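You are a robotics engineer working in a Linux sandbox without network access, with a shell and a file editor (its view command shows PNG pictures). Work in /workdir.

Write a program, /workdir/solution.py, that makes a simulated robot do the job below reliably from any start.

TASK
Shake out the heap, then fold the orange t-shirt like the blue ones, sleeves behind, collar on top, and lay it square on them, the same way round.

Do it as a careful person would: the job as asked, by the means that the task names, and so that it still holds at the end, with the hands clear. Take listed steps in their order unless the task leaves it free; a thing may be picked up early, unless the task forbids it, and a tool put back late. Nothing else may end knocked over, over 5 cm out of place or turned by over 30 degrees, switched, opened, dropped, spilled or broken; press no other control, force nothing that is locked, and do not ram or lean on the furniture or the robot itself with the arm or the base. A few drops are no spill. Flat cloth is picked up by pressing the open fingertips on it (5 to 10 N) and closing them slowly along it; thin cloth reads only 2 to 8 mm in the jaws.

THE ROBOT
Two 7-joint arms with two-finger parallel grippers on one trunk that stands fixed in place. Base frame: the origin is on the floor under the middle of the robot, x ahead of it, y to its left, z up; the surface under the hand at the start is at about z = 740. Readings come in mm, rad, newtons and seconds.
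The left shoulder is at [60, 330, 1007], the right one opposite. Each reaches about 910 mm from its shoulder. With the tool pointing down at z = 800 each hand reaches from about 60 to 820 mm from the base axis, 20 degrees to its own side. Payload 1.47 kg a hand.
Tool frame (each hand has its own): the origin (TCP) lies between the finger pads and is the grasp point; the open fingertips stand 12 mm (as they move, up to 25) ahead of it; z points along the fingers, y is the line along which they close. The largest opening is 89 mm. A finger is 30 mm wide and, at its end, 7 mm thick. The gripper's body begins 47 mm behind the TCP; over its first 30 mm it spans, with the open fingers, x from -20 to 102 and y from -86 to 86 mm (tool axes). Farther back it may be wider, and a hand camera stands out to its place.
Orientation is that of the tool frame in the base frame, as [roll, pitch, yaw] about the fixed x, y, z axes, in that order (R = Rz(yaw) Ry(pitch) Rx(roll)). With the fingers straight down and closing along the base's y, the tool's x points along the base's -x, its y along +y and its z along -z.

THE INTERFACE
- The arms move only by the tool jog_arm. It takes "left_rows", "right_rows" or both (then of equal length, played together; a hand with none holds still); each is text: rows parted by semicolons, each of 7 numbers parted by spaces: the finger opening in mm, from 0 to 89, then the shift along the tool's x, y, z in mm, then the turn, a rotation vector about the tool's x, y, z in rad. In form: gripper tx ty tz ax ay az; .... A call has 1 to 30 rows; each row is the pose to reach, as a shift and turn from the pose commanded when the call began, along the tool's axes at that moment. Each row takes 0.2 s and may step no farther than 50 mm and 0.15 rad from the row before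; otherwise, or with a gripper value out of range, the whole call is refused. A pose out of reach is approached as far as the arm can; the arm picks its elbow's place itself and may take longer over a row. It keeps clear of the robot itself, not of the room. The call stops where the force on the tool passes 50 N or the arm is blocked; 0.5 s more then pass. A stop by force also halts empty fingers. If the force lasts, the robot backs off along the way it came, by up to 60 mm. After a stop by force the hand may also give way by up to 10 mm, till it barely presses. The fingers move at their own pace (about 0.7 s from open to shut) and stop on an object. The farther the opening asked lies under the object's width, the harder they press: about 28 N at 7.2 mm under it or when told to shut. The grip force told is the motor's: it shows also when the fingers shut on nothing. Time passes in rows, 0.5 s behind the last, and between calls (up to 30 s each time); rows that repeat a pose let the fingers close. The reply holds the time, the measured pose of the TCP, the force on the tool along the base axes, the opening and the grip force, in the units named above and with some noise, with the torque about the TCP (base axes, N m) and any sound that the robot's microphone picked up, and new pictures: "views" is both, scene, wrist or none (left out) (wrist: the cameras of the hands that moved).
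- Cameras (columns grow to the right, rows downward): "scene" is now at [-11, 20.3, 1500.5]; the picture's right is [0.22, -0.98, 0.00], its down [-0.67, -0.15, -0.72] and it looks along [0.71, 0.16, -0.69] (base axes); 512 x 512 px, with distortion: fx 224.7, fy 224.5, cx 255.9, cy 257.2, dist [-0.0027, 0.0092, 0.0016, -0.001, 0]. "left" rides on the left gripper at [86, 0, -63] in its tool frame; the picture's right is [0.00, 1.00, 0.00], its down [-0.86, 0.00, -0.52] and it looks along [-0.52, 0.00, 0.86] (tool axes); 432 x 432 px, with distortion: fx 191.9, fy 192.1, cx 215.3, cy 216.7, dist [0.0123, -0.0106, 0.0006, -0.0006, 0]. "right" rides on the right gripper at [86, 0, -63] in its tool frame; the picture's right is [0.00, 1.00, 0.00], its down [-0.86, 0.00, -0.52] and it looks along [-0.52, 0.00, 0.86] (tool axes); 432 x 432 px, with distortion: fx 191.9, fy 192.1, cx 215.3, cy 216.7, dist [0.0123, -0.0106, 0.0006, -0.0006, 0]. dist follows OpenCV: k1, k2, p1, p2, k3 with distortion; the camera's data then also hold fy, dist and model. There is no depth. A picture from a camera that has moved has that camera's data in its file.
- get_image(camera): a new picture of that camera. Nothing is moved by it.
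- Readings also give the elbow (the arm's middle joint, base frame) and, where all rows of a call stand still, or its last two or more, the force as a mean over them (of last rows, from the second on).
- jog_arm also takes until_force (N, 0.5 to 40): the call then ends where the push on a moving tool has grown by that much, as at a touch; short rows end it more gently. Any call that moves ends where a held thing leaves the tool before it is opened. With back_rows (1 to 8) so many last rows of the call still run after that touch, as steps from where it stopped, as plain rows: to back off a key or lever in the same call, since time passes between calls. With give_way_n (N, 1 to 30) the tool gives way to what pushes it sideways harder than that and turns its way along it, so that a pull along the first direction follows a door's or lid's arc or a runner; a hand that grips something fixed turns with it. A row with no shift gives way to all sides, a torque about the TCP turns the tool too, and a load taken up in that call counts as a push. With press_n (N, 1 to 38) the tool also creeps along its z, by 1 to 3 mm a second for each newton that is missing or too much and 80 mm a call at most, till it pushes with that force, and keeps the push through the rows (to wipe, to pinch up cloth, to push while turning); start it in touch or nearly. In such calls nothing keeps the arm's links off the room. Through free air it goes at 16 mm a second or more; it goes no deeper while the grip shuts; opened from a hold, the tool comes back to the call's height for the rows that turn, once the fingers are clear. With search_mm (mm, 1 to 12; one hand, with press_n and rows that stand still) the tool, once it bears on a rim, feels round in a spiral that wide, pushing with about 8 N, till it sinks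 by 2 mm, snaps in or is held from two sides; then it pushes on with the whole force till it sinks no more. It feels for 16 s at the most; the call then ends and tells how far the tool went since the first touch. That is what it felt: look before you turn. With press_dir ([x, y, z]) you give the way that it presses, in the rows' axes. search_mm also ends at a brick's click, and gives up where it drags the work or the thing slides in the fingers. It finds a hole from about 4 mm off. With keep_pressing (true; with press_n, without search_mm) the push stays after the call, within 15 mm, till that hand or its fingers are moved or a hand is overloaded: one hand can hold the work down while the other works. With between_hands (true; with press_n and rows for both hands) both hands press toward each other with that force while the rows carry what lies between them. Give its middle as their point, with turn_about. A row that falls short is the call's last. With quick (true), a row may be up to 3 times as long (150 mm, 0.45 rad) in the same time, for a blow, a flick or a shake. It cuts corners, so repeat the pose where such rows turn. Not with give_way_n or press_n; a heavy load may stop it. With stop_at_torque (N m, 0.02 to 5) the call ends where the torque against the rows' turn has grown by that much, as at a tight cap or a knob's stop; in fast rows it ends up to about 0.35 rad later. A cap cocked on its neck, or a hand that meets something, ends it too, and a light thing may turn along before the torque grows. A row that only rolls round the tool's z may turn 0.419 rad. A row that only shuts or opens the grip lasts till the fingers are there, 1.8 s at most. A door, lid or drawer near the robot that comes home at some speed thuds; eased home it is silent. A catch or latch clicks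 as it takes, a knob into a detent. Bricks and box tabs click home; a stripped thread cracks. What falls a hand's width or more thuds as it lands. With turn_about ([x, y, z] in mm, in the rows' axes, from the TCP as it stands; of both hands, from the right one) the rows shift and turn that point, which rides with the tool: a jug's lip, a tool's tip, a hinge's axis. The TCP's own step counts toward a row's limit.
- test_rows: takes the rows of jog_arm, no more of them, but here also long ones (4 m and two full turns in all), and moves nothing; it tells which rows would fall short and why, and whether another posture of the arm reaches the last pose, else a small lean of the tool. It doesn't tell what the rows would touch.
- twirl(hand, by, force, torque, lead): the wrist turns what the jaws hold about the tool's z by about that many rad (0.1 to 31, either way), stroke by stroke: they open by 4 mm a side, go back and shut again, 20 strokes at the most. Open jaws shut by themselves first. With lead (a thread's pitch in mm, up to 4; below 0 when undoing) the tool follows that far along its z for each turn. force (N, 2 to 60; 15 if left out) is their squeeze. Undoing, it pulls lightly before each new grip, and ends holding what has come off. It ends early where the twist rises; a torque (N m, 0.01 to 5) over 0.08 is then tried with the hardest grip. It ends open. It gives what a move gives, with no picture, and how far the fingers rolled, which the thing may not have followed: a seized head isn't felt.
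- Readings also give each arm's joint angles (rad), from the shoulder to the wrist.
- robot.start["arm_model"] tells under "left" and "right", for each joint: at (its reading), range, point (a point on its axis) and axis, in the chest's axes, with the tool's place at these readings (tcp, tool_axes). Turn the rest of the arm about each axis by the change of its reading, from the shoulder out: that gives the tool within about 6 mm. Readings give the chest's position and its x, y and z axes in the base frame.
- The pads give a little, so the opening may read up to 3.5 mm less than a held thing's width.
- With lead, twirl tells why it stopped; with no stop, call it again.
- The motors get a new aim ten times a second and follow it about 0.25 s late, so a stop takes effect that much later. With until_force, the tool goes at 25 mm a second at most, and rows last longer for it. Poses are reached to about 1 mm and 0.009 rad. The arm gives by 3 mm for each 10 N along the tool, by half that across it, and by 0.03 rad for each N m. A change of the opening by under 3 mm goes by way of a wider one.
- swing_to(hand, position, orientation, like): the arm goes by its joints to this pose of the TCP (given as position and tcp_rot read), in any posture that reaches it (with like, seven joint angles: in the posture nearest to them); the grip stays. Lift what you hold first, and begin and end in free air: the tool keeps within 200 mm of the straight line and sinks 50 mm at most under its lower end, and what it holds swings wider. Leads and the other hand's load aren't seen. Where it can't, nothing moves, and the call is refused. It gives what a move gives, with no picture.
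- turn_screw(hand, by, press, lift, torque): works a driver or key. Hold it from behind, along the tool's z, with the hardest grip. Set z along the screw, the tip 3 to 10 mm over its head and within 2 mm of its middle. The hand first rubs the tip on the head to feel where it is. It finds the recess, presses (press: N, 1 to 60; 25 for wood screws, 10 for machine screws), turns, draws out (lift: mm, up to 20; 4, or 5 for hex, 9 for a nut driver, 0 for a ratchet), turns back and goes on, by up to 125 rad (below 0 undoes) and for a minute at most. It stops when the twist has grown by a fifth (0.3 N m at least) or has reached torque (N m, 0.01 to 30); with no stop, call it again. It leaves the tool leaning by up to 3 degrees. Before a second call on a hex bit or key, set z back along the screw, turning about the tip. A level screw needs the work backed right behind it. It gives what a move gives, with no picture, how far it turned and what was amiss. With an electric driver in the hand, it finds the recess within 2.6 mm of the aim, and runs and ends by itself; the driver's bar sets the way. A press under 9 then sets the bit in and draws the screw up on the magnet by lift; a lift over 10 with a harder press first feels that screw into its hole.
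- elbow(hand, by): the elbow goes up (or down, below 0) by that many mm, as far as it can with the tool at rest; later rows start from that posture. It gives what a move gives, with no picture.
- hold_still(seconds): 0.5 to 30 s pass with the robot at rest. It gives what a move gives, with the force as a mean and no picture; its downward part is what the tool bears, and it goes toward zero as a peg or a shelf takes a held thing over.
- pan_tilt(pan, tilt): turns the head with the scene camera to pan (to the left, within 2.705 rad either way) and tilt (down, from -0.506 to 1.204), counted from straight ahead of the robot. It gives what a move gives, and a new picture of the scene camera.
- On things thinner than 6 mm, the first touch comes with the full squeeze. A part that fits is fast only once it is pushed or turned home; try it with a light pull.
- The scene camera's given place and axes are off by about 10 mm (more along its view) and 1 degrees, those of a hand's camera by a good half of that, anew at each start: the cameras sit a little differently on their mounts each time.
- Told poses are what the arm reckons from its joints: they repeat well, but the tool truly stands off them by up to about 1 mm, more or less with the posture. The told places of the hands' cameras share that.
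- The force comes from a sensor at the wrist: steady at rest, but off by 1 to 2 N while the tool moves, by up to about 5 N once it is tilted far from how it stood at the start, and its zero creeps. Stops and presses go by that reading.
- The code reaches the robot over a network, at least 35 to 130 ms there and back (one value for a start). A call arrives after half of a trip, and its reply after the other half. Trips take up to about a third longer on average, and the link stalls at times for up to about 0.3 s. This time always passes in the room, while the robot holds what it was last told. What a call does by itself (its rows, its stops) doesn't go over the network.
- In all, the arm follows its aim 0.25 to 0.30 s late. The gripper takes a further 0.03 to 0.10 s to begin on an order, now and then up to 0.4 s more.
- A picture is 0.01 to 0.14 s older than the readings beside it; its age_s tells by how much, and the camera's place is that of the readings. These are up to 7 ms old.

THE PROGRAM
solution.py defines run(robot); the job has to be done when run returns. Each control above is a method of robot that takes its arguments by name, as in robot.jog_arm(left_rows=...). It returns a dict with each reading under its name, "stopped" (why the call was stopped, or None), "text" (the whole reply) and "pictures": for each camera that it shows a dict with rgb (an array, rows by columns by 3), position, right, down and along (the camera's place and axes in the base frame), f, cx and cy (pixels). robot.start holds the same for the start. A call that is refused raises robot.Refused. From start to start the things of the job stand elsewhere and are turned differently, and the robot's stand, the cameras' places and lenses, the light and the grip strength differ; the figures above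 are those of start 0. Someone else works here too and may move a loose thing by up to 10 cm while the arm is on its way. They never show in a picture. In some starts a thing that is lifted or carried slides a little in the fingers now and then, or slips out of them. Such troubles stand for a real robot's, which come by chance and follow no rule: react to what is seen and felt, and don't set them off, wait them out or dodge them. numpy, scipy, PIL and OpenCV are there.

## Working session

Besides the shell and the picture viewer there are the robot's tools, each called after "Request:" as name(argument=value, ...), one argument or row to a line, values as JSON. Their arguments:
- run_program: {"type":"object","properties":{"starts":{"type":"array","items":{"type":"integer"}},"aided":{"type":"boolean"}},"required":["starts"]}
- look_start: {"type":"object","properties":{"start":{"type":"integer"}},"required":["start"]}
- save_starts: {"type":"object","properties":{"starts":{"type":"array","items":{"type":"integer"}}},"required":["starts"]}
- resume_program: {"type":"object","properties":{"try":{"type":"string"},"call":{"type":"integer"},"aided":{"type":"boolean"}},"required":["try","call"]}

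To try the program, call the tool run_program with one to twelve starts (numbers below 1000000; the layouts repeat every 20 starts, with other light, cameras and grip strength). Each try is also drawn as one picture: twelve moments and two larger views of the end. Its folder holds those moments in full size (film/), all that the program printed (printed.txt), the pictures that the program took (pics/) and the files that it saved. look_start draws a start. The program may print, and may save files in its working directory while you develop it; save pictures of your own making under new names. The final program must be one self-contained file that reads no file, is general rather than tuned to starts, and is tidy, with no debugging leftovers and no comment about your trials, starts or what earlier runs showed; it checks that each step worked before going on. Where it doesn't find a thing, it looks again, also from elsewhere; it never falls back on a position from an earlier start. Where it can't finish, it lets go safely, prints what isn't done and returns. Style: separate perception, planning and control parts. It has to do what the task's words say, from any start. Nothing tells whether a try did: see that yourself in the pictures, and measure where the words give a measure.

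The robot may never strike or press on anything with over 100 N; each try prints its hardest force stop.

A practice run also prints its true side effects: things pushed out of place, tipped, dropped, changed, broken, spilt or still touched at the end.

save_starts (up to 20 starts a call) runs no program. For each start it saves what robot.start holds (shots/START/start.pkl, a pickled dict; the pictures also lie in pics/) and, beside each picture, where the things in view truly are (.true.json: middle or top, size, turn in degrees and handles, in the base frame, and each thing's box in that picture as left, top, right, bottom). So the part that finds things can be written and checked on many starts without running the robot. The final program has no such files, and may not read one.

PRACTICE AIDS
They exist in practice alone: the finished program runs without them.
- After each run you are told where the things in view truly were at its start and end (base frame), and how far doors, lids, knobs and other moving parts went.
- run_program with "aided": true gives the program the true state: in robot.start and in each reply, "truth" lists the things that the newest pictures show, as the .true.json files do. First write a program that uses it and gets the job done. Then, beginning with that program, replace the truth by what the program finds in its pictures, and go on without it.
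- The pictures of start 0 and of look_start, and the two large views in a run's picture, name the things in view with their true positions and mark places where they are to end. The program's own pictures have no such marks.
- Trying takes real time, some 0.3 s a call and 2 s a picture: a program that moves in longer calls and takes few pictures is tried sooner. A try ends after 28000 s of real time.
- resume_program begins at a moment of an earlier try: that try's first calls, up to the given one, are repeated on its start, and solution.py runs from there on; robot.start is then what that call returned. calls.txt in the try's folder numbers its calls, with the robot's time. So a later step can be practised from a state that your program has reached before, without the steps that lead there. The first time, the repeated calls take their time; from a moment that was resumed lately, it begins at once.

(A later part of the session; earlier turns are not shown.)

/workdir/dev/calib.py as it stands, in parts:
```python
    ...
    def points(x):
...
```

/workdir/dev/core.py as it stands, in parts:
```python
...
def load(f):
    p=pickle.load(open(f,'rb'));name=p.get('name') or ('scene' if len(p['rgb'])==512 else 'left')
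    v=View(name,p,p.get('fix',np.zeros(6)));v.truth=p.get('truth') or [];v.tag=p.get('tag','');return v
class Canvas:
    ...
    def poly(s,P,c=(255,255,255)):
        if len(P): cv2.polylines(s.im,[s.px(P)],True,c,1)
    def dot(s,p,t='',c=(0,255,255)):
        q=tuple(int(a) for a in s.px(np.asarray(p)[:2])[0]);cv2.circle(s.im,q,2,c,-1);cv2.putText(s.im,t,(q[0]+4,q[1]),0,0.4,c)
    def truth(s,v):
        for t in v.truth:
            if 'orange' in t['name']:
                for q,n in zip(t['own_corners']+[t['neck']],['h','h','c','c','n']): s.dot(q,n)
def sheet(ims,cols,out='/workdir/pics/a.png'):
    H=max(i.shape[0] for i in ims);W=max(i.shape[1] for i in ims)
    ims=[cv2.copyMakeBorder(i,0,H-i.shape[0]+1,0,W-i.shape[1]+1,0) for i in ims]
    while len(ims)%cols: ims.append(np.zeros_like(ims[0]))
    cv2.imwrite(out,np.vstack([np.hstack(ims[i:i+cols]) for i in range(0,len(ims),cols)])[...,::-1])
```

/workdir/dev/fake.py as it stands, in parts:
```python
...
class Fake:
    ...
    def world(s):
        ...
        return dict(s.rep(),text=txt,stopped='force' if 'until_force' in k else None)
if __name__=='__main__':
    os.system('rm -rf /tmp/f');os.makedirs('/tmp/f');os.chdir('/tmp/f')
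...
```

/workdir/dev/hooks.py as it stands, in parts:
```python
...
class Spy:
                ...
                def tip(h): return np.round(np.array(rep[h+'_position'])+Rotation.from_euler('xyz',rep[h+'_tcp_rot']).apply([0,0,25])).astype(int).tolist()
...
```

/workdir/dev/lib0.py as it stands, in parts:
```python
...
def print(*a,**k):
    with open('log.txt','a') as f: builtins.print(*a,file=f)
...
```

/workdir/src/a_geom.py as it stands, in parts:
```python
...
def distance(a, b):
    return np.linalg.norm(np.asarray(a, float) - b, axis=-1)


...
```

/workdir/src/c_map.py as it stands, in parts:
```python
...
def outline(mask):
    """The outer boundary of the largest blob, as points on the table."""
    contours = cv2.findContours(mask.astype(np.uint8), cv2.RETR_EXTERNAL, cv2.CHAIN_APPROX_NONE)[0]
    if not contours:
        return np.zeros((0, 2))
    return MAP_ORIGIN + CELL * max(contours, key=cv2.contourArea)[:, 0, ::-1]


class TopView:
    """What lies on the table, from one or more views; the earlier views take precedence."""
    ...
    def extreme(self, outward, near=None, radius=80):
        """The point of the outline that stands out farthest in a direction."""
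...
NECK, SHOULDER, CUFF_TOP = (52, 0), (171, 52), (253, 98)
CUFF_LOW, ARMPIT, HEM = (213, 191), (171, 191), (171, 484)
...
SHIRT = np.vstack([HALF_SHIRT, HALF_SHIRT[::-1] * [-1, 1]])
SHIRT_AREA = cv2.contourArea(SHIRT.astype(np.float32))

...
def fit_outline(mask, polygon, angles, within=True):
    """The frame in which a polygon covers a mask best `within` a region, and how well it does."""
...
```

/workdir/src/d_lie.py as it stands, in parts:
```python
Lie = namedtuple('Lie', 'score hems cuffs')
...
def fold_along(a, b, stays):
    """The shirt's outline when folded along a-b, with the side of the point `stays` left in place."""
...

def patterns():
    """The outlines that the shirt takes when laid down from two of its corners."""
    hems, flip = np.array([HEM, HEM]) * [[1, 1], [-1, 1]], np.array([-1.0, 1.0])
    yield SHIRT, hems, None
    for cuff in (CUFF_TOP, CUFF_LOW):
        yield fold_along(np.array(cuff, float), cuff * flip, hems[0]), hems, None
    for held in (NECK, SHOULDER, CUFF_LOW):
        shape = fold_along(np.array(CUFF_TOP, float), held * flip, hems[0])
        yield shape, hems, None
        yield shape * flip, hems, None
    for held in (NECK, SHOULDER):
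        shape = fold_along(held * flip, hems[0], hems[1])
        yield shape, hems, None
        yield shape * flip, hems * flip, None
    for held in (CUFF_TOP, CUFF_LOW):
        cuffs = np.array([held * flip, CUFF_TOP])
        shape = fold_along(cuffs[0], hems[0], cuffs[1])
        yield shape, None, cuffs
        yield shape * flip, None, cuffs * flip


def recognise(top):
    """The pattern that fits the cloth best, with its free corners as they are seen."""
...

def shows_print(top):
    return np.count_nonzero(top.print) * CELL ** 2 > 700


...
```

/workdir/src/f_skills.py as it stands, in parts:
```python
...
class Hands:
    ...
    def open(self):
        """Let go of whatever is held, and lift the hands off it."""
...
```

View /workdir/pics/a.png

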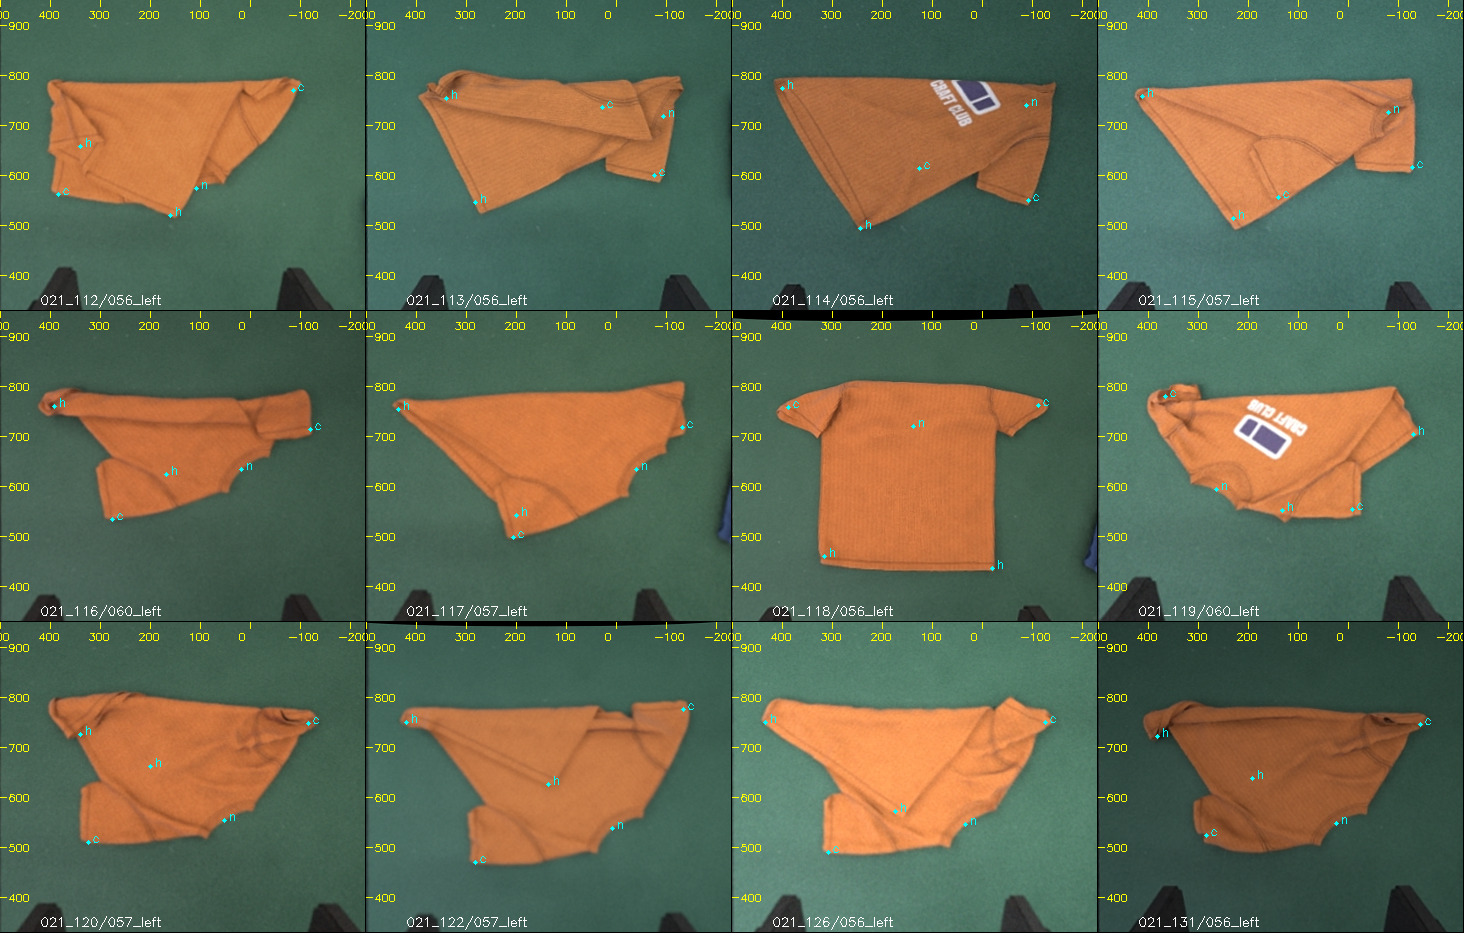

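```bash
cd /workdir/dev && cat > rec.py <<'EOF'
# recogniser test over all survey pictures
from core import *
import re
from multiprocessing import Pool
def one(f):
    v=load(f);top=TopView([v])
    t=[t for t in v.truth if 'orange' in t['name']]
    if not t or top.area<0.4*SHIRT_AREA: return None
    lie=recognise(top);c=np.array(t[0]['own_corners'])[:,:2]
    pts,tr=(lie.hems,c[:2]) if lie.hems is not None else (lie.cuffs,c[2:])
    if pts is None: return None
    err=min(max(distance(pts[0],tr[i]),distance(pts[1],tr[1-i])) for i in (0,1))
    ok=err<(50 if lie.hems is not None else 115)
    m=(top.points.max(0)+top.points.min(0))/2
    cv=Canvas(v,(m[0]-240,m[0]+240,m[1]-320,m[1]+320),2.6,744,f"{f.split('runs/')[-1][:-9].replace('start','')} {lie.score:.2f} {'H' if lie.hems is not None else 'C'} {'ok' if ok else 'BAD'}");cv.truth(v)
    for p in pts: cv.dot(p,'',(255,0,0))
    if hasattr(recognise,'shape'): cv.poly(recognise.shape)
    return f,lie.score,lie.hems is not None,ok,err,cv.im
if __name__=='__main__':
    fs=[f for g in sys.argv[1:] for f in sorted(glob.glob(f'../runs/{g}/*_[lr]*.pkl')) if load(f).tag.startswith('look/survey')]
    R=[r for r in Pool(8).map(one,fs) if r]
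    print(len(R),'ok',sum(r[3] for r in R),'bad',[(r[0][8:-9],round(r[1],2)) for r in R if not r[3]])
    S=[r for r in R if not r[3] or os.environ.get('ALL')]
    if S: sheet([r[5] for r in S],6)
EOF
nproc; time ALL=1 python3 rec.py '01*' '02*'
```

```text
2
47 ok 32 bad [('010_start12/045', np.float64(0.84)), ('010_start12/055', np.float64(0.84)), ('011_start12/012', np.float64(0.87)), ('011_start12/021', np.float64(0.83)), ('011_start12/031', np.float64(0.84)), ('011_start12/041', np.float64(0.78)), ('020_start101/056', np.float64(0.81)), ('020_start105/056', np.float64(0.87)), ('020_start108/056', np.float64(0.81)), ('020_start108/071', np.float64(0.85)), ('021_start112/056', np.float64(0.84)), ('021_start113/056', np.float64(0.84)), ('021_start116/060', np.float64(0.75)), ('021_start119/060', np.float64(0.86)), ('021_start131/056', np.float64(0.86))]
real	0m48.554s
user	1m31.740s
sys	0m1.305s
```

View /workdir/pics/a.png

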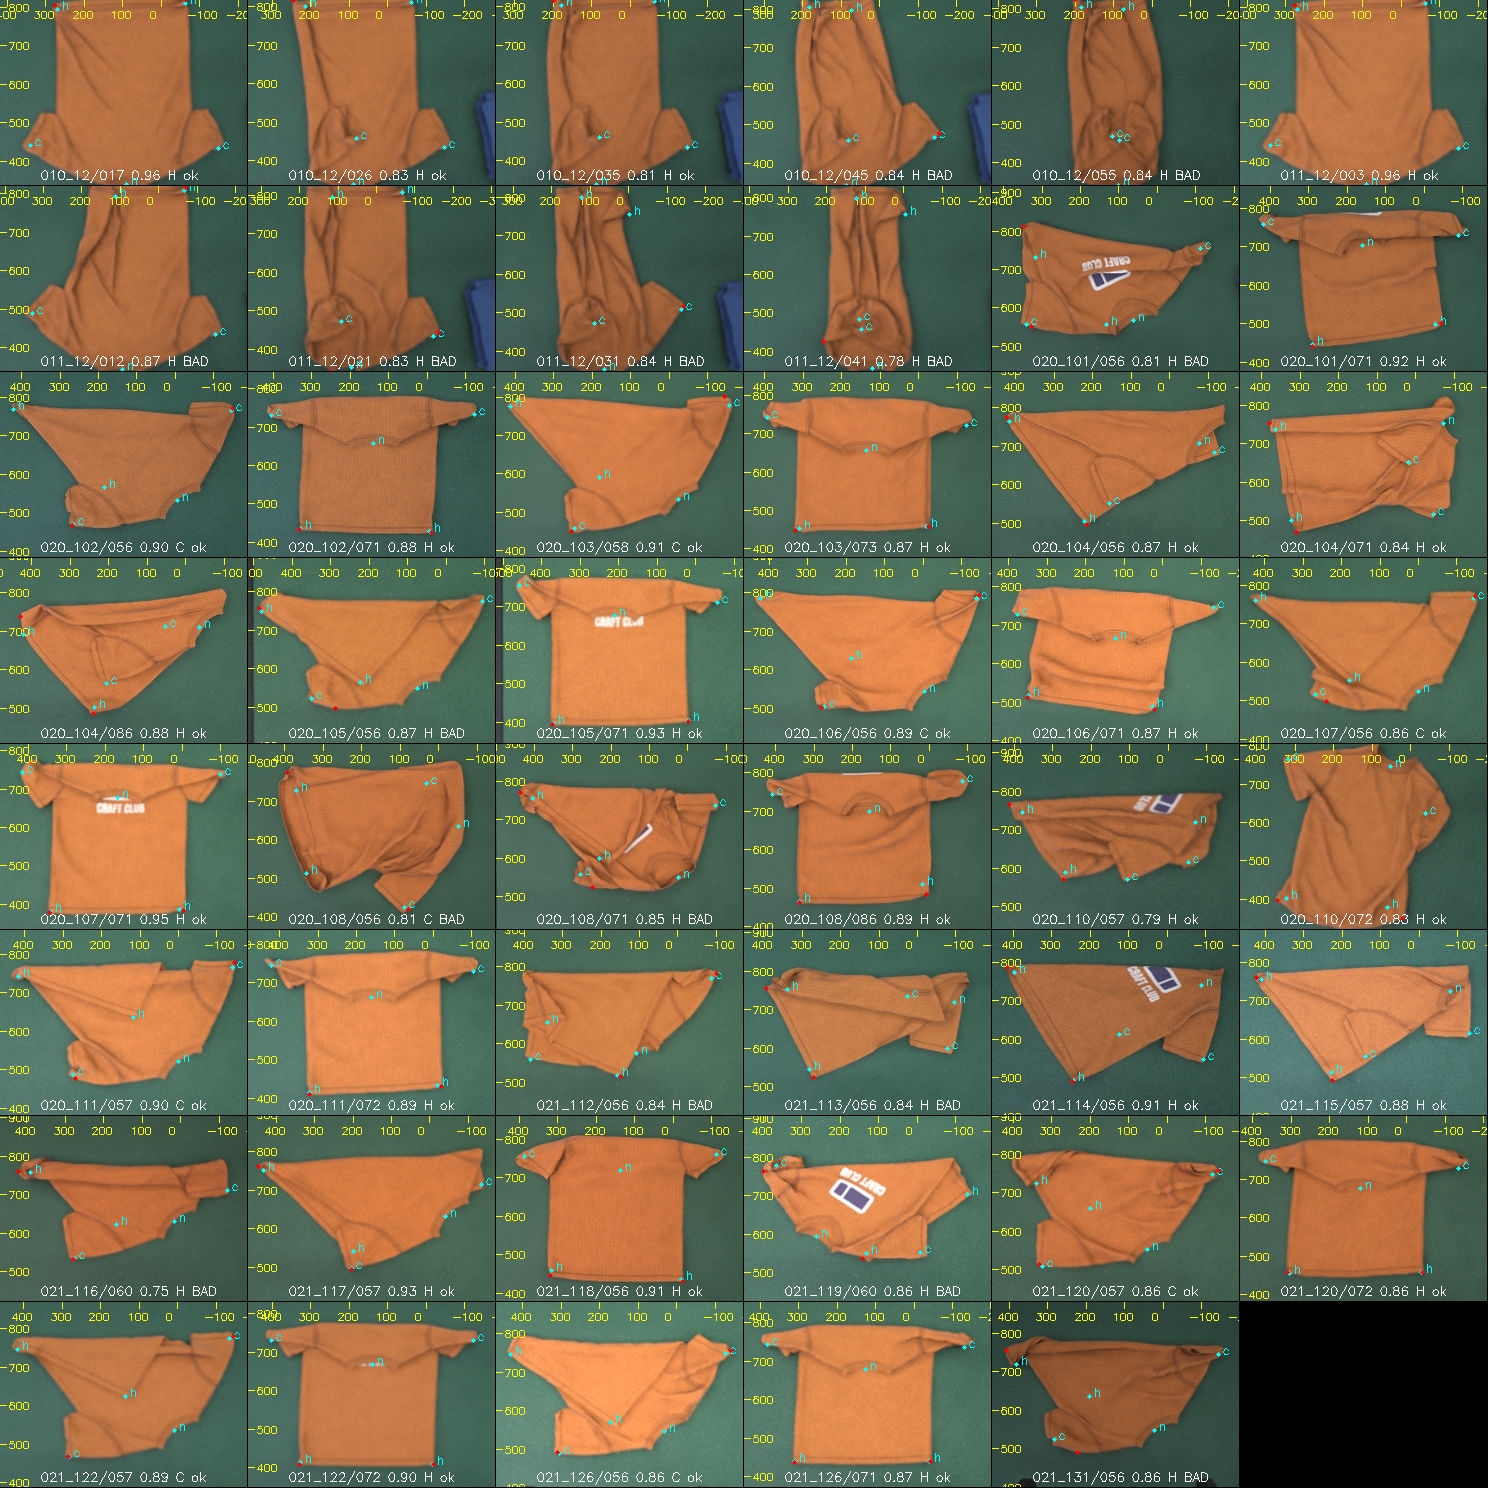

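```bash
cd /workdir/dev && cat > neck.py <<'EOF'
from core import *
def resample(curve,step):
    s=np.r_[0,np.cumsum(distance(curve[1:],curve[:-1]))]
    t=np.arange(0,s[-1],step)
    return np.c_[np.interp(t,s,curve[:,0]),np.interp(t,s,curve[:,1])]
def prof(top,neck):
    b=ndimage.gaussian_filter1d(top.outline.astype(float),1.5,axis=0,mode='wrap')
    b=resample(np.vstack([b,b[:1]]),4)
    z=b@[1,1j]
    area=np.imag(np.conj(z)*np.roll(z,-1)).sum()
    if area<0: z=z[::-1]
    i=np.argmin(abs(z-(neck[0]+1j*neck[1])))
    w=np.roll(z,-i+28)[:57];d=w[-8]-w[7]
    return (w-w[28])/d*abs(d),abs(z[i]-(neck[0]+1j*neck[1]))
im=np.zeros((400,900,3),np.uint8);k=0;W=[]
for g in ('020*','021*'):
  for f in sorted(glob.glob(f'../runs/{g}/*_[lr]*.pkl')):
    v=load(f)
    if not v.tag.startswith('look/survey'): continue
    top=TopView([v]);t=[t for t in v.truth if 'orange' in t['name']]
    if not t or top.area<0.45*SHIRT_AREA: continue
    w,d=prof(top,t[0]['neck'])
    if d<15:
        W.append(w);print(f[8:],round(d))
        cv2.polylines(im,[np.c_[450+w.real*4,100+w.imag*4].astype(np.int32)],False,tuple(int(c) for c in np.random.randint(80,255,3)))
m=np.median(np.real(W),0)+1j*np.median(np.imag(W),0);print(np.c_[m.real,m.imag][::2].round().tolist())
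cv2.imwrite('../pics/a.png',im)
EOF
python3 neck.py
```

```text
020_start101/056_left.pkl 1
020_start102/056_left.pkl 0
020_start103/058_left.pkl 4
020_start104/071_left.pkl 2
020_start104/086_left.pkl 10
020_start105/056_left.pkl 1
020_start106/056_left.pkl 2
020_start107/056_left.pkl 2
020_start108/071_left.pkl 7
020_start111/057_left.pkl 1
021_start112/056_left.pkl 1
021_start116/060_left.pkl 1
021_start117/057_left.pkl 3
021_start119/060_left.pkl 3
021_start120/057_left.pkl 0
021_start122/057_left.pkl 1
021_start126/056_left.pkl 2
021_start131/056_left.pkl 2
[[-102.0, 10.0], [-94.0, 6.0], [-87.0, 4.0], [-79.0, 0.0], [-72.0, -3.0], [-66.0, -7.0], [-59.0, -12.0], [-53.0, -16.0], [-46.0, -13.0], [-38.0, -10.0], [-31.0, -6.0], [-24.0, -4.0], [-16.0, -2.0], [-8.0, -1.0], [0.0, 0.0], [8.0, 0.0], [16.0, 0.0], [24.0, -1.0], [32.0, -2.0], [40.0, -4.0], [47.0, -6.0], [54.0, -10.0], [61.0, -12.0], [68.0, -8.0], [74.0, -3.0], [81.0, 1.0], [88.0, 4.0], [96.0, 7.0], [103.0, 10.0]]
```

View /workdir/pics/a.png

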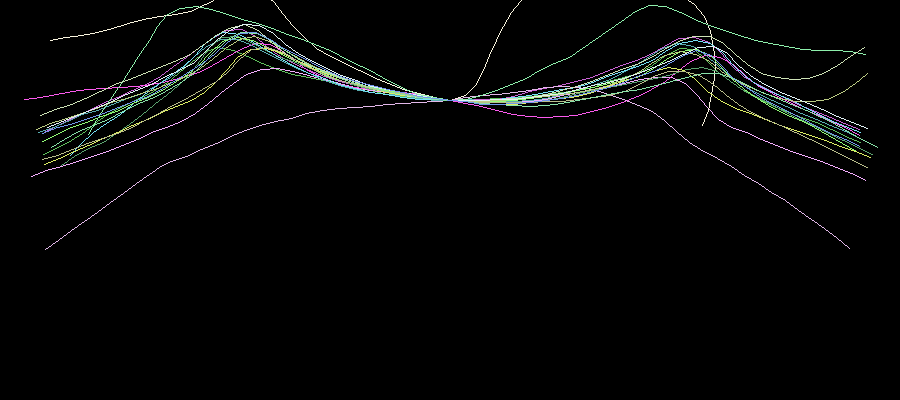

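```bash
cd /workdir && python3 - <<'EOF'
s=open('src/d_lie.py').read()
a=s.index('def patterns():');b=s.index('def shows_print')
new='''def hem_patterns():
    """Outlines with both hem corners free, and whether the shirt lies open in them."""
    hems, flip = np.array([HEM, HEM]) * [[1, 1], [-1, 1]], np.array([-1.0, 1.0])
    yield SHIRT, hems, True
    for cuff in (CUFF_TOP, CUFF_LOW):
        yield fold_along(np.array(cuff, float), cuff * flip, hems[0]), hems, True
    for held in (NECK, SHOULDER, CUFF_LOW):
        shape = fold_along(np.array(CUFF_TOP, float), held * flip, hems[0])
        yield shape, hems, True
        yield shape * flip, hems, True
    for held in (NECK, SHOULDER):
        shape = fold_along(held * flip, hems[0], hems[1])
        yield shape, hems, False
        yield shape * flip, hems * flip, False


def evenly(curve, step=4.0):
    """Points at even steps along a curve, as complex numbers."""
    length = np.r_[0, np.cumsum(distance(curve[1:], curve[:-1]))]
    return np.interp(np.linspace(0, length[-1], round(length[-1] / step) + 1), length, curve @ [1, 1j])


def find_cuffs(top):
    """The sleeves' tips, found along the outline from the notch of the neck; None without one."""
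    border = ndimage.gaussian_filter1d(top.outline, 1.5, axis=0, mode='wrap')
    border = evenly(np.vstack([border, border[:1]]))[:-1]
    if np.imag(np.conj(border) * np.roll(border, -1)).sum() < 0:
        border = border[::-1]
    notch = evenly(np.vstack([NECKLINE[::-1] * [-1, 1], NECKLINE]))
    notch -= notch.mean()
    windows = border[(np.arange(len(border))[:, None] + np.arange(len(notch)) - len(notch) // 2) % len(border)]
    windows -= windows.mean(1, keepdims=True)
    turns = np.exp(1j * np.angle(windows @ np.conj(notch)))
    misfit = np.sqrt(np.mean(abs(windows - turns[:, None] * notch) ** 2, axis=1))
    find_cuffs.misfit=misfit.min();find_cuffs.at=border[misfit.argmin()]
    if misfit.min() > 3.0:
        return None
    border = np.roll(border, -misfit.argmin())
    bulge = -np.imag((border - np.roll(border, 12)) * np.conj(np.roll(border, -12) - np.roll(border, 12)))
    bulge /= abs(np.roll(border, -12) - np.roll(border, 12))
    tips = [border[steps[bulge[steps].argmax()]] for steps in (np.arange(45, 85), -np.arange(45, 85))]
    return [np.array([tip.real, tip.imag]) for tip in tips]


def recognise(top):
    """The pair of corners to lift the shirt by; neither if it is still a heap."""
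    if top.area < 0.45 * SHIRT_AREA:
        return Lie(0,None, None)
    fits = [(*fit_outline(top.cloth, shape, np.arange(0, 2 * np.pi, 0.25)), hems, is_open)
            for shape, hems, is_open in hem_patterns()]
    frame, score, hems, is_open = max(fits, key=lambda fit: fit[1])
    cuffs = find_cuffs(top)
    if score > 0.75 and (cuffs is None or is_open and score > 0.85):
        return Lie(score,[top.extreme(frame.v + frame.u * np.sign(hem[0]), frame.world(hem)) for hem in hems], None)
    return Lie(find_cuffs.misfit,None, cuffs)


'''
open('src/d_lie.py','w').write(s[:a]+new+s[b:])
s=open('src/c_map.py').read()
s=s.replace("SHIRT_AREA =","NECKLINE = np.array([(6, 14), (20, 12), (40, 7), (57, 0), (70, 9), (95, 21)], float)\nSHIRT_AREA =")
open('src/c_map.py','w').write(s)
EOF
cd dev; sed -i "s/{lie.score:.2f} /{lie.score:.2f} {find_cuffs.misfit:.1f} /" rec.py; time ALL=1 python3 rec.py '02*'
```

```text
37 ok 30 bad [('020_start103/058', np.float64(0.8)), ('020_start108/056', np.float64(0.8)), ('020_start108/071', np.float64(0.85)), ('020_start111/057', np.float64(0.85)), ('021_start112/056', np.float64(0.84)), ('021_start113/056', np.float64(0.84)), ('021_start120/057', np.float64(0.86))]
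real	0m30.346s
user	0m58.780s
sys	0m0.725s
```

View /workdir/pics/a.png

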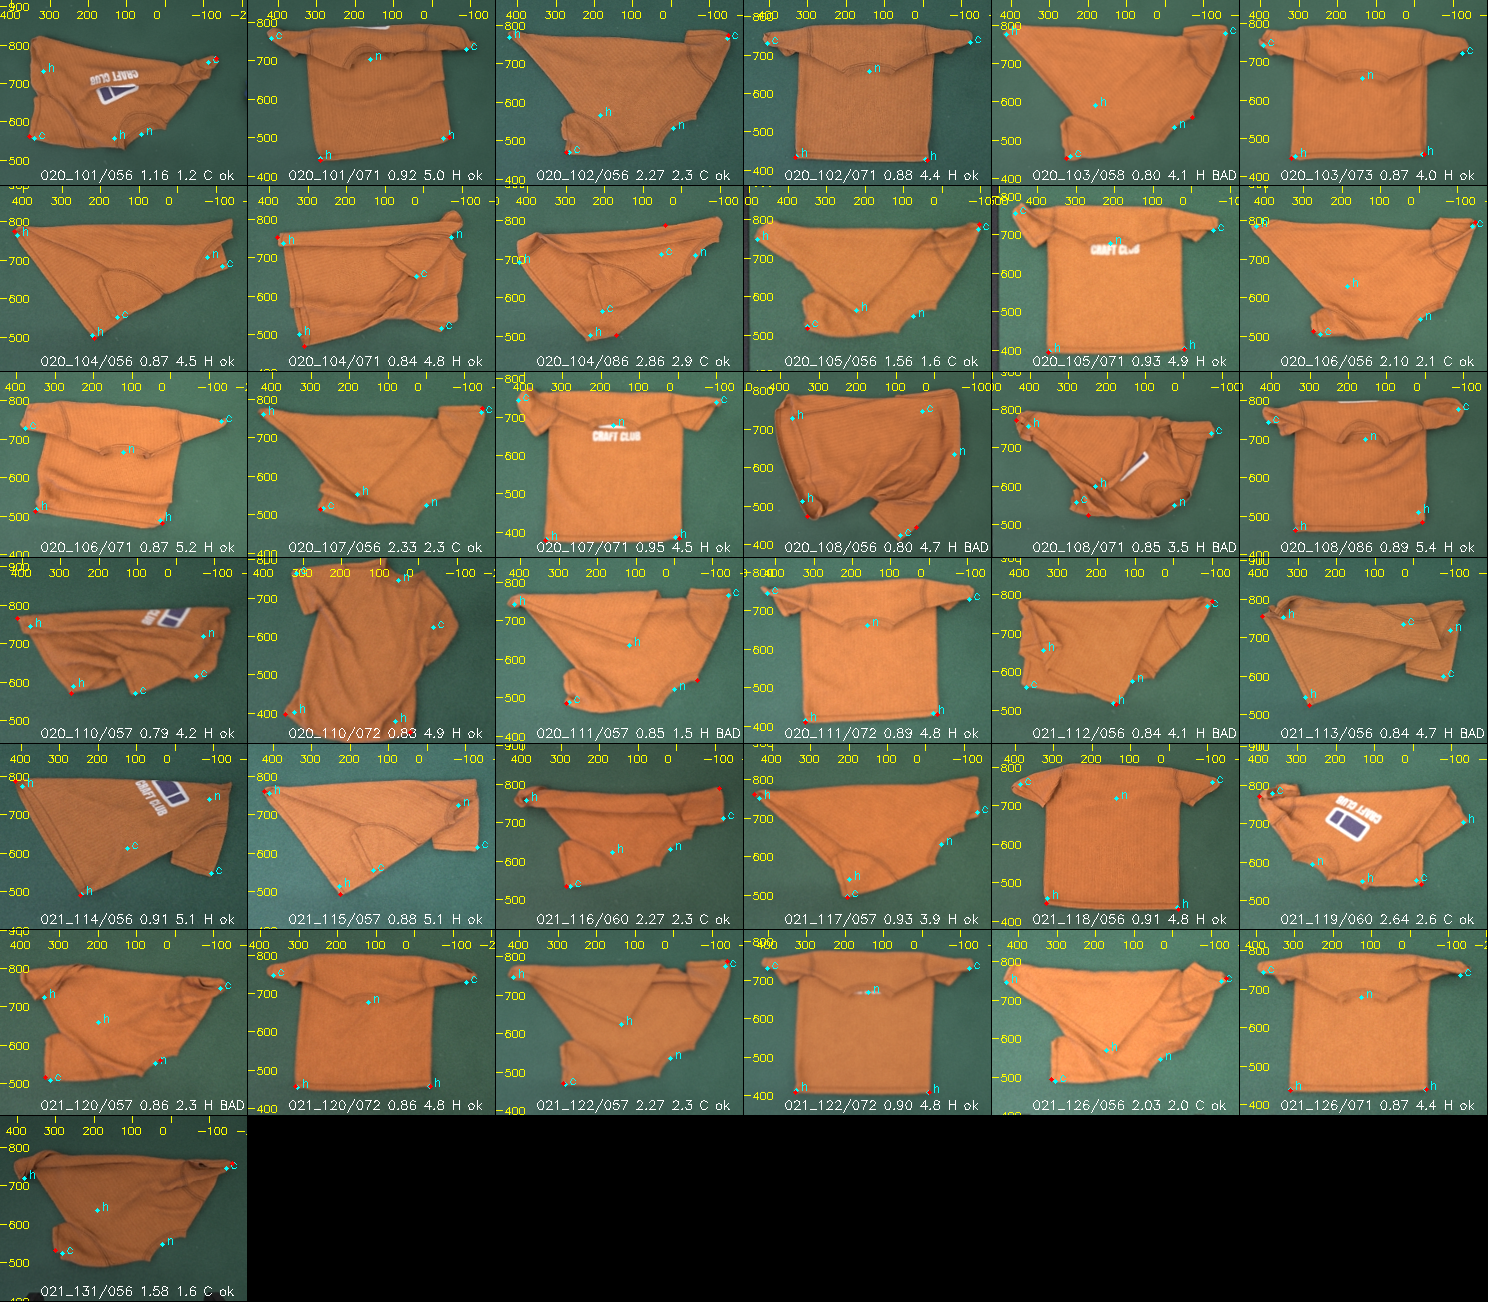

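```bash
cd /workdir && python3 - <<'EOF'
s=open('src/d_lie.py').read()
a=s.index('def hem_patterns():');b=s.index('def shows_print')
new='''def hem_patterns():
    """Outlines that the shirt takes when laid down with both hem corners free, and those corners."""
    hems, flip = np.array([HEM, HEM]) * [[1, 1], [-1, 1]], np.array([-1.0, 1.0])
    yield SHIRT, hems
    for cuff in (CUFF_TOP, CUFF_LOW):
        yield fold_along(np.array(cuff, float), cuff * flip, hems[0]), hems
    for a, b, stays in ((CUFF_TOP, SHOULDER, hems[0]), (CUFF_TOP, CUFF_LOW, hems[0]),
                        (HEM, NECK, hems[1]), (HEM, SHOULDER, hems[1])):
        shape = fold_along(np.array(a, float), b * flip, stays)
        yield shape, hems
        yield shape * flip, hems


def evenly(curve, step=4.0):
    """Points at even steps along a curve, as complex numbers."""
    length = np.r_[0, np.cumsum(distance(curve[1:], curve[:-1]))]
    return np.interp(np.linspace(0, length[-1], round(length[-1] / step) + 1), length, curve @ [1, 1j])


def ripples(curves):
    """How far the points of each curve lie to its side, apart from its overall bend."""
    chords = curves[:, -1:] - curves[:, :1]
    aside = np.imag((curves - curves[:, :1]) * np.conj(chords)) / np.maximum(abs(chords), 1)
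    bends = np.vander(np.linspace(-1, 1, curves.shape[1]), 4)
    return aside - aside @ (bends @ np.linalg.pinv(bends))


def find_cuffs(top):
    """The sleeves' tips, found along the outline from the notch of the neck; None without one."""
    border = ndimage.gaussian_filter1d(top.outline, 1.5, axis=0, mode='wrap')
    border = evenly(np.vstack([border, border[:1]]))[:-1]
    if np.imag(np.conj(border) * np.roll(border, -1)).sum() < 0:
        border = border[::-1]
    notch = evenly(np.vstack([NECKLINE[::-1] * [-1, 1], NECKLINE]))
    stretches = np.array([np.roll(border, len(notch) // 2 - i)[:len(notch)] for i in range(len(border))])
    misfit = np.std(ripples(stretches) - ripples(notch[None]), axis=1)
    find_cuffs.misfit=misfit.min();find_cuffs.at=border[misfit.argmin()]
    if misfit.min() > 2.5:
        return None
    border = np.roll(border, -misfit.argmin())
    chords = np.roll(border, -12) - np.roll(border, 12)
    bulge = -np.imag((border - np.roll(border, 12)) * np.conj(chords)) / np.maximum(abs(chords), 1)
    tips = [border[steps[bulge[steps].argmax()]] for steps in (np.arange(45, 85), -np.arange(45, 85))]
    return [np.array([tip.real, tip.imag]) for tip in tips]


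def recognise(top):
    """The pair of corners to lift the shirt by; neither if it is still a heap."""
    if top.area < 0.45 * SHIRT_AREA:
        return Lie(0,None, None)
    cuffs = find_cuffs(top)
    if cuffs is not None:
        return Lie(0,None, cuffs)
    fits = [(*fit_outline(top.cloth, shape, np.arange(0, 2 * np.pi, 0.25)), hems) for shape, hems in hem_patterns()]
    frame, score, hems = max(fits, key=lambda fit: fit[1])
    if score < 0.75:
        return Lie(score,None, None)
    return Lie(score,[top.extreme(frame.v + frame.u * np.sign(hem[0]), frame.world(hem)) for hem in hems], None)


'''
open('src/d_lie.py','w').write(s[:a]+new+s[b:])
EOF
cd dev; sed -i "s/return f,lie.score,/return f+' %.1f %s'%(find_cuffs.misfit,'neck' if distance([find_cuffs.at.real,find_cuffs.at.imag],t[0]['neck'][:2])<30 else '-'),lie.score,/; s/^    S=\[r/    print(sorted((r[0].split(' ',1)[1],r[0][17:24],'H' if r[2] else 'C',bool(r[3])) for r in R))\n    S=[r/" rec.py; python3 rec.py '02*'
```

```text
37 ok 14 bad [('020_start101/071_left.', 0), ('020_start102/071_left.', 0), ('020_start103/058_left.', 0), ('020_start103/073_left.', 0), ('020_start104/056_left.', 0), ('020_start104/071_left.', 0), ('020_start105/071_left.', 0), ('020_start106/071_left.', 0), ('020_start107/071_left.', 0), ('020_start108/056_left.', 0), ('020_start108/071_left.', 0), ('020_start108/086_left.', 0), ('020_start110/057_left.', 0), ('020_start110/072_left.', 0), ('020_start111/072_left.', 0), ('021_start112/056_left.', 0), ('021_start113/056_left.', 0), ('021_start114/056_left.', 0), ('021_start115/057_left.', 0), ('021_start118/056_left.', 0), ('021_start120/072_left.', 0), ('021_start122/072_left.', 0), ('021_start126/071_left.', 0)]
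[('0.7 neck', '131/056', 'C', True), ('0.8 neck', '101/056', 'C', True), ('0.8 neck', '105/056', 'C', True), ('0.8 neck', '106/056', 'C', True), ('0.9 neck', '111/057', 'C', True), ('0.9 neck', '126/056', 'C', True), ('1.0 neck', '117/057', 'C', True), ('1.0 neck', '120/057', 'C', True), ('1.0 neck', '122/057', 'C', True), ('1.1 neck', '102/056', 'C', True), ('1.1 neck', '116/060', 'C', True), ('1.3 -', '103/073', 'C', False), ('1.3 neck', '104/086', 'C', True), ('1.4 neck', '107/056', 'C', True), ('1.5 -', '101/071', 'C', False), ('1.5 -', '106/071', 'C', False), ('1.5 -', '112/056', 'C', False), ('1.6 -', '108/086', 'C', False), ('1.6 -', '110/072', 'C', False), ('1.6 neck', '119/060', 'C', True), ('1.7 -', '104/071', 'C', False), ('1.8 -', '105/071', 'C', False), ('1.8 -', '108/071', 'C', False), ('1.8 -', '110/057', 'C', False), ('1.9 -', '102/071', 'C', False), ('1.9 -', '108/056', 'C', False), ('2.0 -', '111/072', 'C', False), ('2.0 -', '118/056', 'C', False), ('2.0 -', '120/072', 'C', False), ('2.0 -', '122/072', 'C', False), ('2.1 -', '104/056', 'C', False), ('2.1 -', '107/071', 'C', False), ('2.2 -', '114/056', 'C', False), ('2.2 -', '126/071', 'C', False), ('2.3 -', '113/056', 'C', False), ('2.5 -', '103/058', 'C', False), ('2.5 -', '115/057', 'C', False)]
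```

```bash
cd /workdir && python3 - <<'EOF'
s=open('src/d_lie.py').read()
s=s.replace('''"""How far the points of each curve lie to its side, apart from its overall bend."""''','''"""How far the points of each curve lie to its side, with its overall bend played down."""''')
s=s.replace("return aside - aside @ (bends @ np.linalg.pinv(bends))","return aside - 0.8 * aside @ (bends @ np.linalg.pinv(bends))")
s=s.replace("misfit.min() > 2.5","misfit.min() > 1.8")
open('src/d_lie.py','w').write(s)
EOF
cd dev; python3 rec.py '02*' | tail -1
```

```text
[('0.7 neck', '131/056', 'C', True), ('0.8 neck', '101/056', 'C', True), ('0.8 neck', '105/056', 'C', True), ('0.9 neck', '106/056', 'C', True), ('0.9 neck', '111/057', 'C', True), ('1.0 neck', '126/056', 'C', True), ('1.1 neck', '102/056', 'C', True), ('1.1 neck', '120/057', 'C', True), ('1.1 neck', '122/057', 'C', True), ('1.3 neck', '116/060', 'C', True), ('1.3 neck', '117/057', 'C', True), ('1.4 neck', '104/086', 'C', True), ('1.4 neck', '107/056', 'C', True), ('1.6 neck', '119/060', 'C', True), ('2.1 -', '101/071', 'H', True), ('2.1 -', '108/071', 'H', False), ('2.2 -', '106/071', 'H', True), ('2.2 -', '108/086', 'H', True), ('2.2 -', '112/056', 'H', False), ('2.3 -', '103/073', 'H', True), ('2.3 -', '110/057', 'H', True), ('2.4 -', '102/071', 'H', True), ('2.4 -', '110/072', 'H', True), ('2.4 -', '120/072', 'H', True), ('2.5 -', '104/071', 'H', True), ('2.5 -', '105/071', 'H', True), ('2.5 -', '111/072', 'H', True), ('2.5 -', '122/072', 'H', True), ('2.6 -', '107/071', 'H', True), ('2.6 -', '126/071', 'H', True), ('2.6 neck', '103/058', 'H', False), ('2.7 -', '114/056', 'H', True), ('2.8 -', '104/056', 'H', True), ('2.9 -', '113/056', 'H', False), ('3.1 -', '108/056', 'H', False), ('3.1 -', '115/057', 'H', True), ('3.1 -',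 '118/056', 'H', True)]
```

View /workdir/pics/a.png

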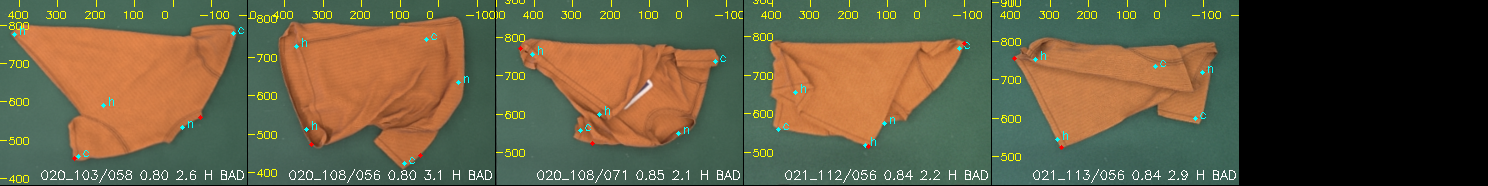

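```bash
cd /workdir && grep -h 'NOTE pile\|NOTE final' runs/018*/log.txt runs/019*/log.txt; ls runs | tr '\n' ' ' | cut -c1-900; python3 - <<'EOF'
import json,glob
for s in range(20):
    f=glob.glob(f'shots/{s}/pics/*scene*.true.json')
    if not f: continue
    T=json.load(open(f[0]));T=T if isinstance(T,list) else T.get('things',T)
    if s==0: print(json.dumps(T)[:1500])
    b=[t for t in T if 'blue' in t['name'] or 'pile' in t['name']]
    print(s,[(t.get('middle') or t.get('top'),t.get('size'),t.get('turn')) for t in b][-1:],len(b))
EOF
```

```text
002_start0 003_start0 003_start1 003_start8 004_start0 004_start1 004_start12 004_start2 004_start3 004_start5 004_start8 004_start9 005_start12 006_start12 007_start12 008_start12 009_start12 009_start3 009_start9 010_start12 011_start12 012_start12 013_start12 014_start12 015_start12 016_start12 017_start12 018_start12 019_start12 020_start100 020_start101 020_start102 020_start103 020_start104 020_start105 020_start106 020_start107 020_start108 020_start109 020_start110 020_start111 021_start112 021_start113 021_start114 021_start115 021_start116 021_start117 021_start118 021_start119 021_start120 021_start122 021_start126 021_start131 
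[{"name": "orange club t-shirt", "centre": [505.0, 71.0, 777.0], "corners": [[398.0, 69.0, 743.0], [525.0, -28.0, 754.0], [599.0, 85.0, 802.0], [484.0, 195.0, 751.0]], "top_z": 859.0, "own_corners": [[517.0, 3.0, 742.0], [487.0, 48.0, 742.0], [495.0, 181.0, 741.0], [568.0, 57.0, 745.0]], "lies_open": 0.16, "neck": [512.0, 107.0, 797.0], "box": [237, 277, 296, 333]}, {"name": "folded club t-shirt", "centre": [642.0, -403.0, 771.0], "size": [215.0, 244.0, 21.0], "yaw": -92.0, "tilt": 0, "foot_top_z": [761.0, 781.0], "box": [363, 272, 428, 326]}, {"name": "folded club t-shirt", "centre": [648.0, -403.0, 750.0], "size": [215.0, 244.0, 21.0], "yaw": -93.0, "tilt": 0, "foot_top_z": [738.0, 762.0], "box": [362, 275, 423, 328]}]
0 [] 0
1 [] 0
2 [] 0
3 [] 0
4 [] 0
5 [] 0
6 [] 0
7 [] 0
8 [] 0
9 [] 0
10 [] 0
11 [] 0
12 [] 0
13 [] 0
14 [] 0
15 [] 0
16 [] 0
17 [] 0
18 [] 0
19 [] 0
```

```bash
cd /workdir && python3 - <<'EOF'
import json,glob,numpy as np
for s in range(20):
    for f in sorted(glob.glob(f'shots/{s}/pics/*.true.json')):
        T=json.load(open(f));T=T if isinstance(T,list) else T.get('things',T)
        b=sorted([t for t in T if 'folded' in t['name']],key=lambda t:-t['centre'][2])
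        if b:
            t=b[0];c=np.array(t['centre'][:2]);a=np.radians(t['yaw']+90);d=np.array([np.cos(a),np.sin(a)]);l=np.array([-d[1],d[0]])
            p=c+d*116+l*83
            print(s,t['centre'],t['size'],t['yaw']+90,len(b),'left dist',round(np.linalg.norm(p-[60,330])));break
EOF
```

```text
0 [642.0, -403.0, 771.0] [215.0, 244.0, 21.0] -2.0 2 left dist 959
1 [623.0, -328.0, 771.0] [215.0, 244.0, 21.0] 20.0 2 left dist 840
2 [542.0, -481.0, 771.0] [215.0, 244.0, 21.0] 17.0 2 left dist 900
3 [610.0, -345.0, 771.0] [215.0, 244.0, 21.0] 28.0 2 left dist 822
5 [654.0, -297.0, 771.0] [215.0, 244.0, 21.0] 31.0 2 left dist 818
6 [484.0, -407.0, 771.0] [215.0, 244.0, 21.0] 6.0 2 left dist 833
7 [485.0, -415.0, 771.0] [215.0, 244.0, 21.0] 12.0 2 left dist 825
8 [496.0, -298.0, 771.0] [215.0, 244.0, 21.0] -14.0 2 left dist 809
9 [629.0, -395.0, 771.0] [215.0, 244.0, 21.0] -14.0 2 left dist 972
10 [606.0, -380.0, 771.0] [215.0, 244.0, 21.0] -10.0 2 left dist 936
11 [499.0, -374.0, 771.0] [215.0, 244.0, 21.0] -24.0 2 left dist 889
12 [468.0, -341.0, 771.0] [215.0, 244.0, 21.0] 6.0 2 left dist 773
13 [654.0, -325.0, 771.0] [215.0, 244.0, 21.0] -3.0 2 left dist 919
14 [619.0, -405.0, 771.0] [215.0, 244.0, 21.0] 6.0 2 left dist 924
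15 [605.0, -436.0, 771.0] [215.0, 244.0, 21.0] -6.0 2 left dist 965
16 [565.0, -374.0, 771.0] [215.0, 244.0, 21.0] -12.0 2 left dist 907
17 [575.0, -312.0, 771.0] [215.0, 244.0, 21.0] -15.0 2 left dist 878
18 [510.0, -322.0, 771.0] [215.0, 244.0, 21.0] -20.0 2 left dist 849
19 [500.0, -377.0, 771.0] [215.0, 244.0, 21.0] -23.0 2 left dist 890
```

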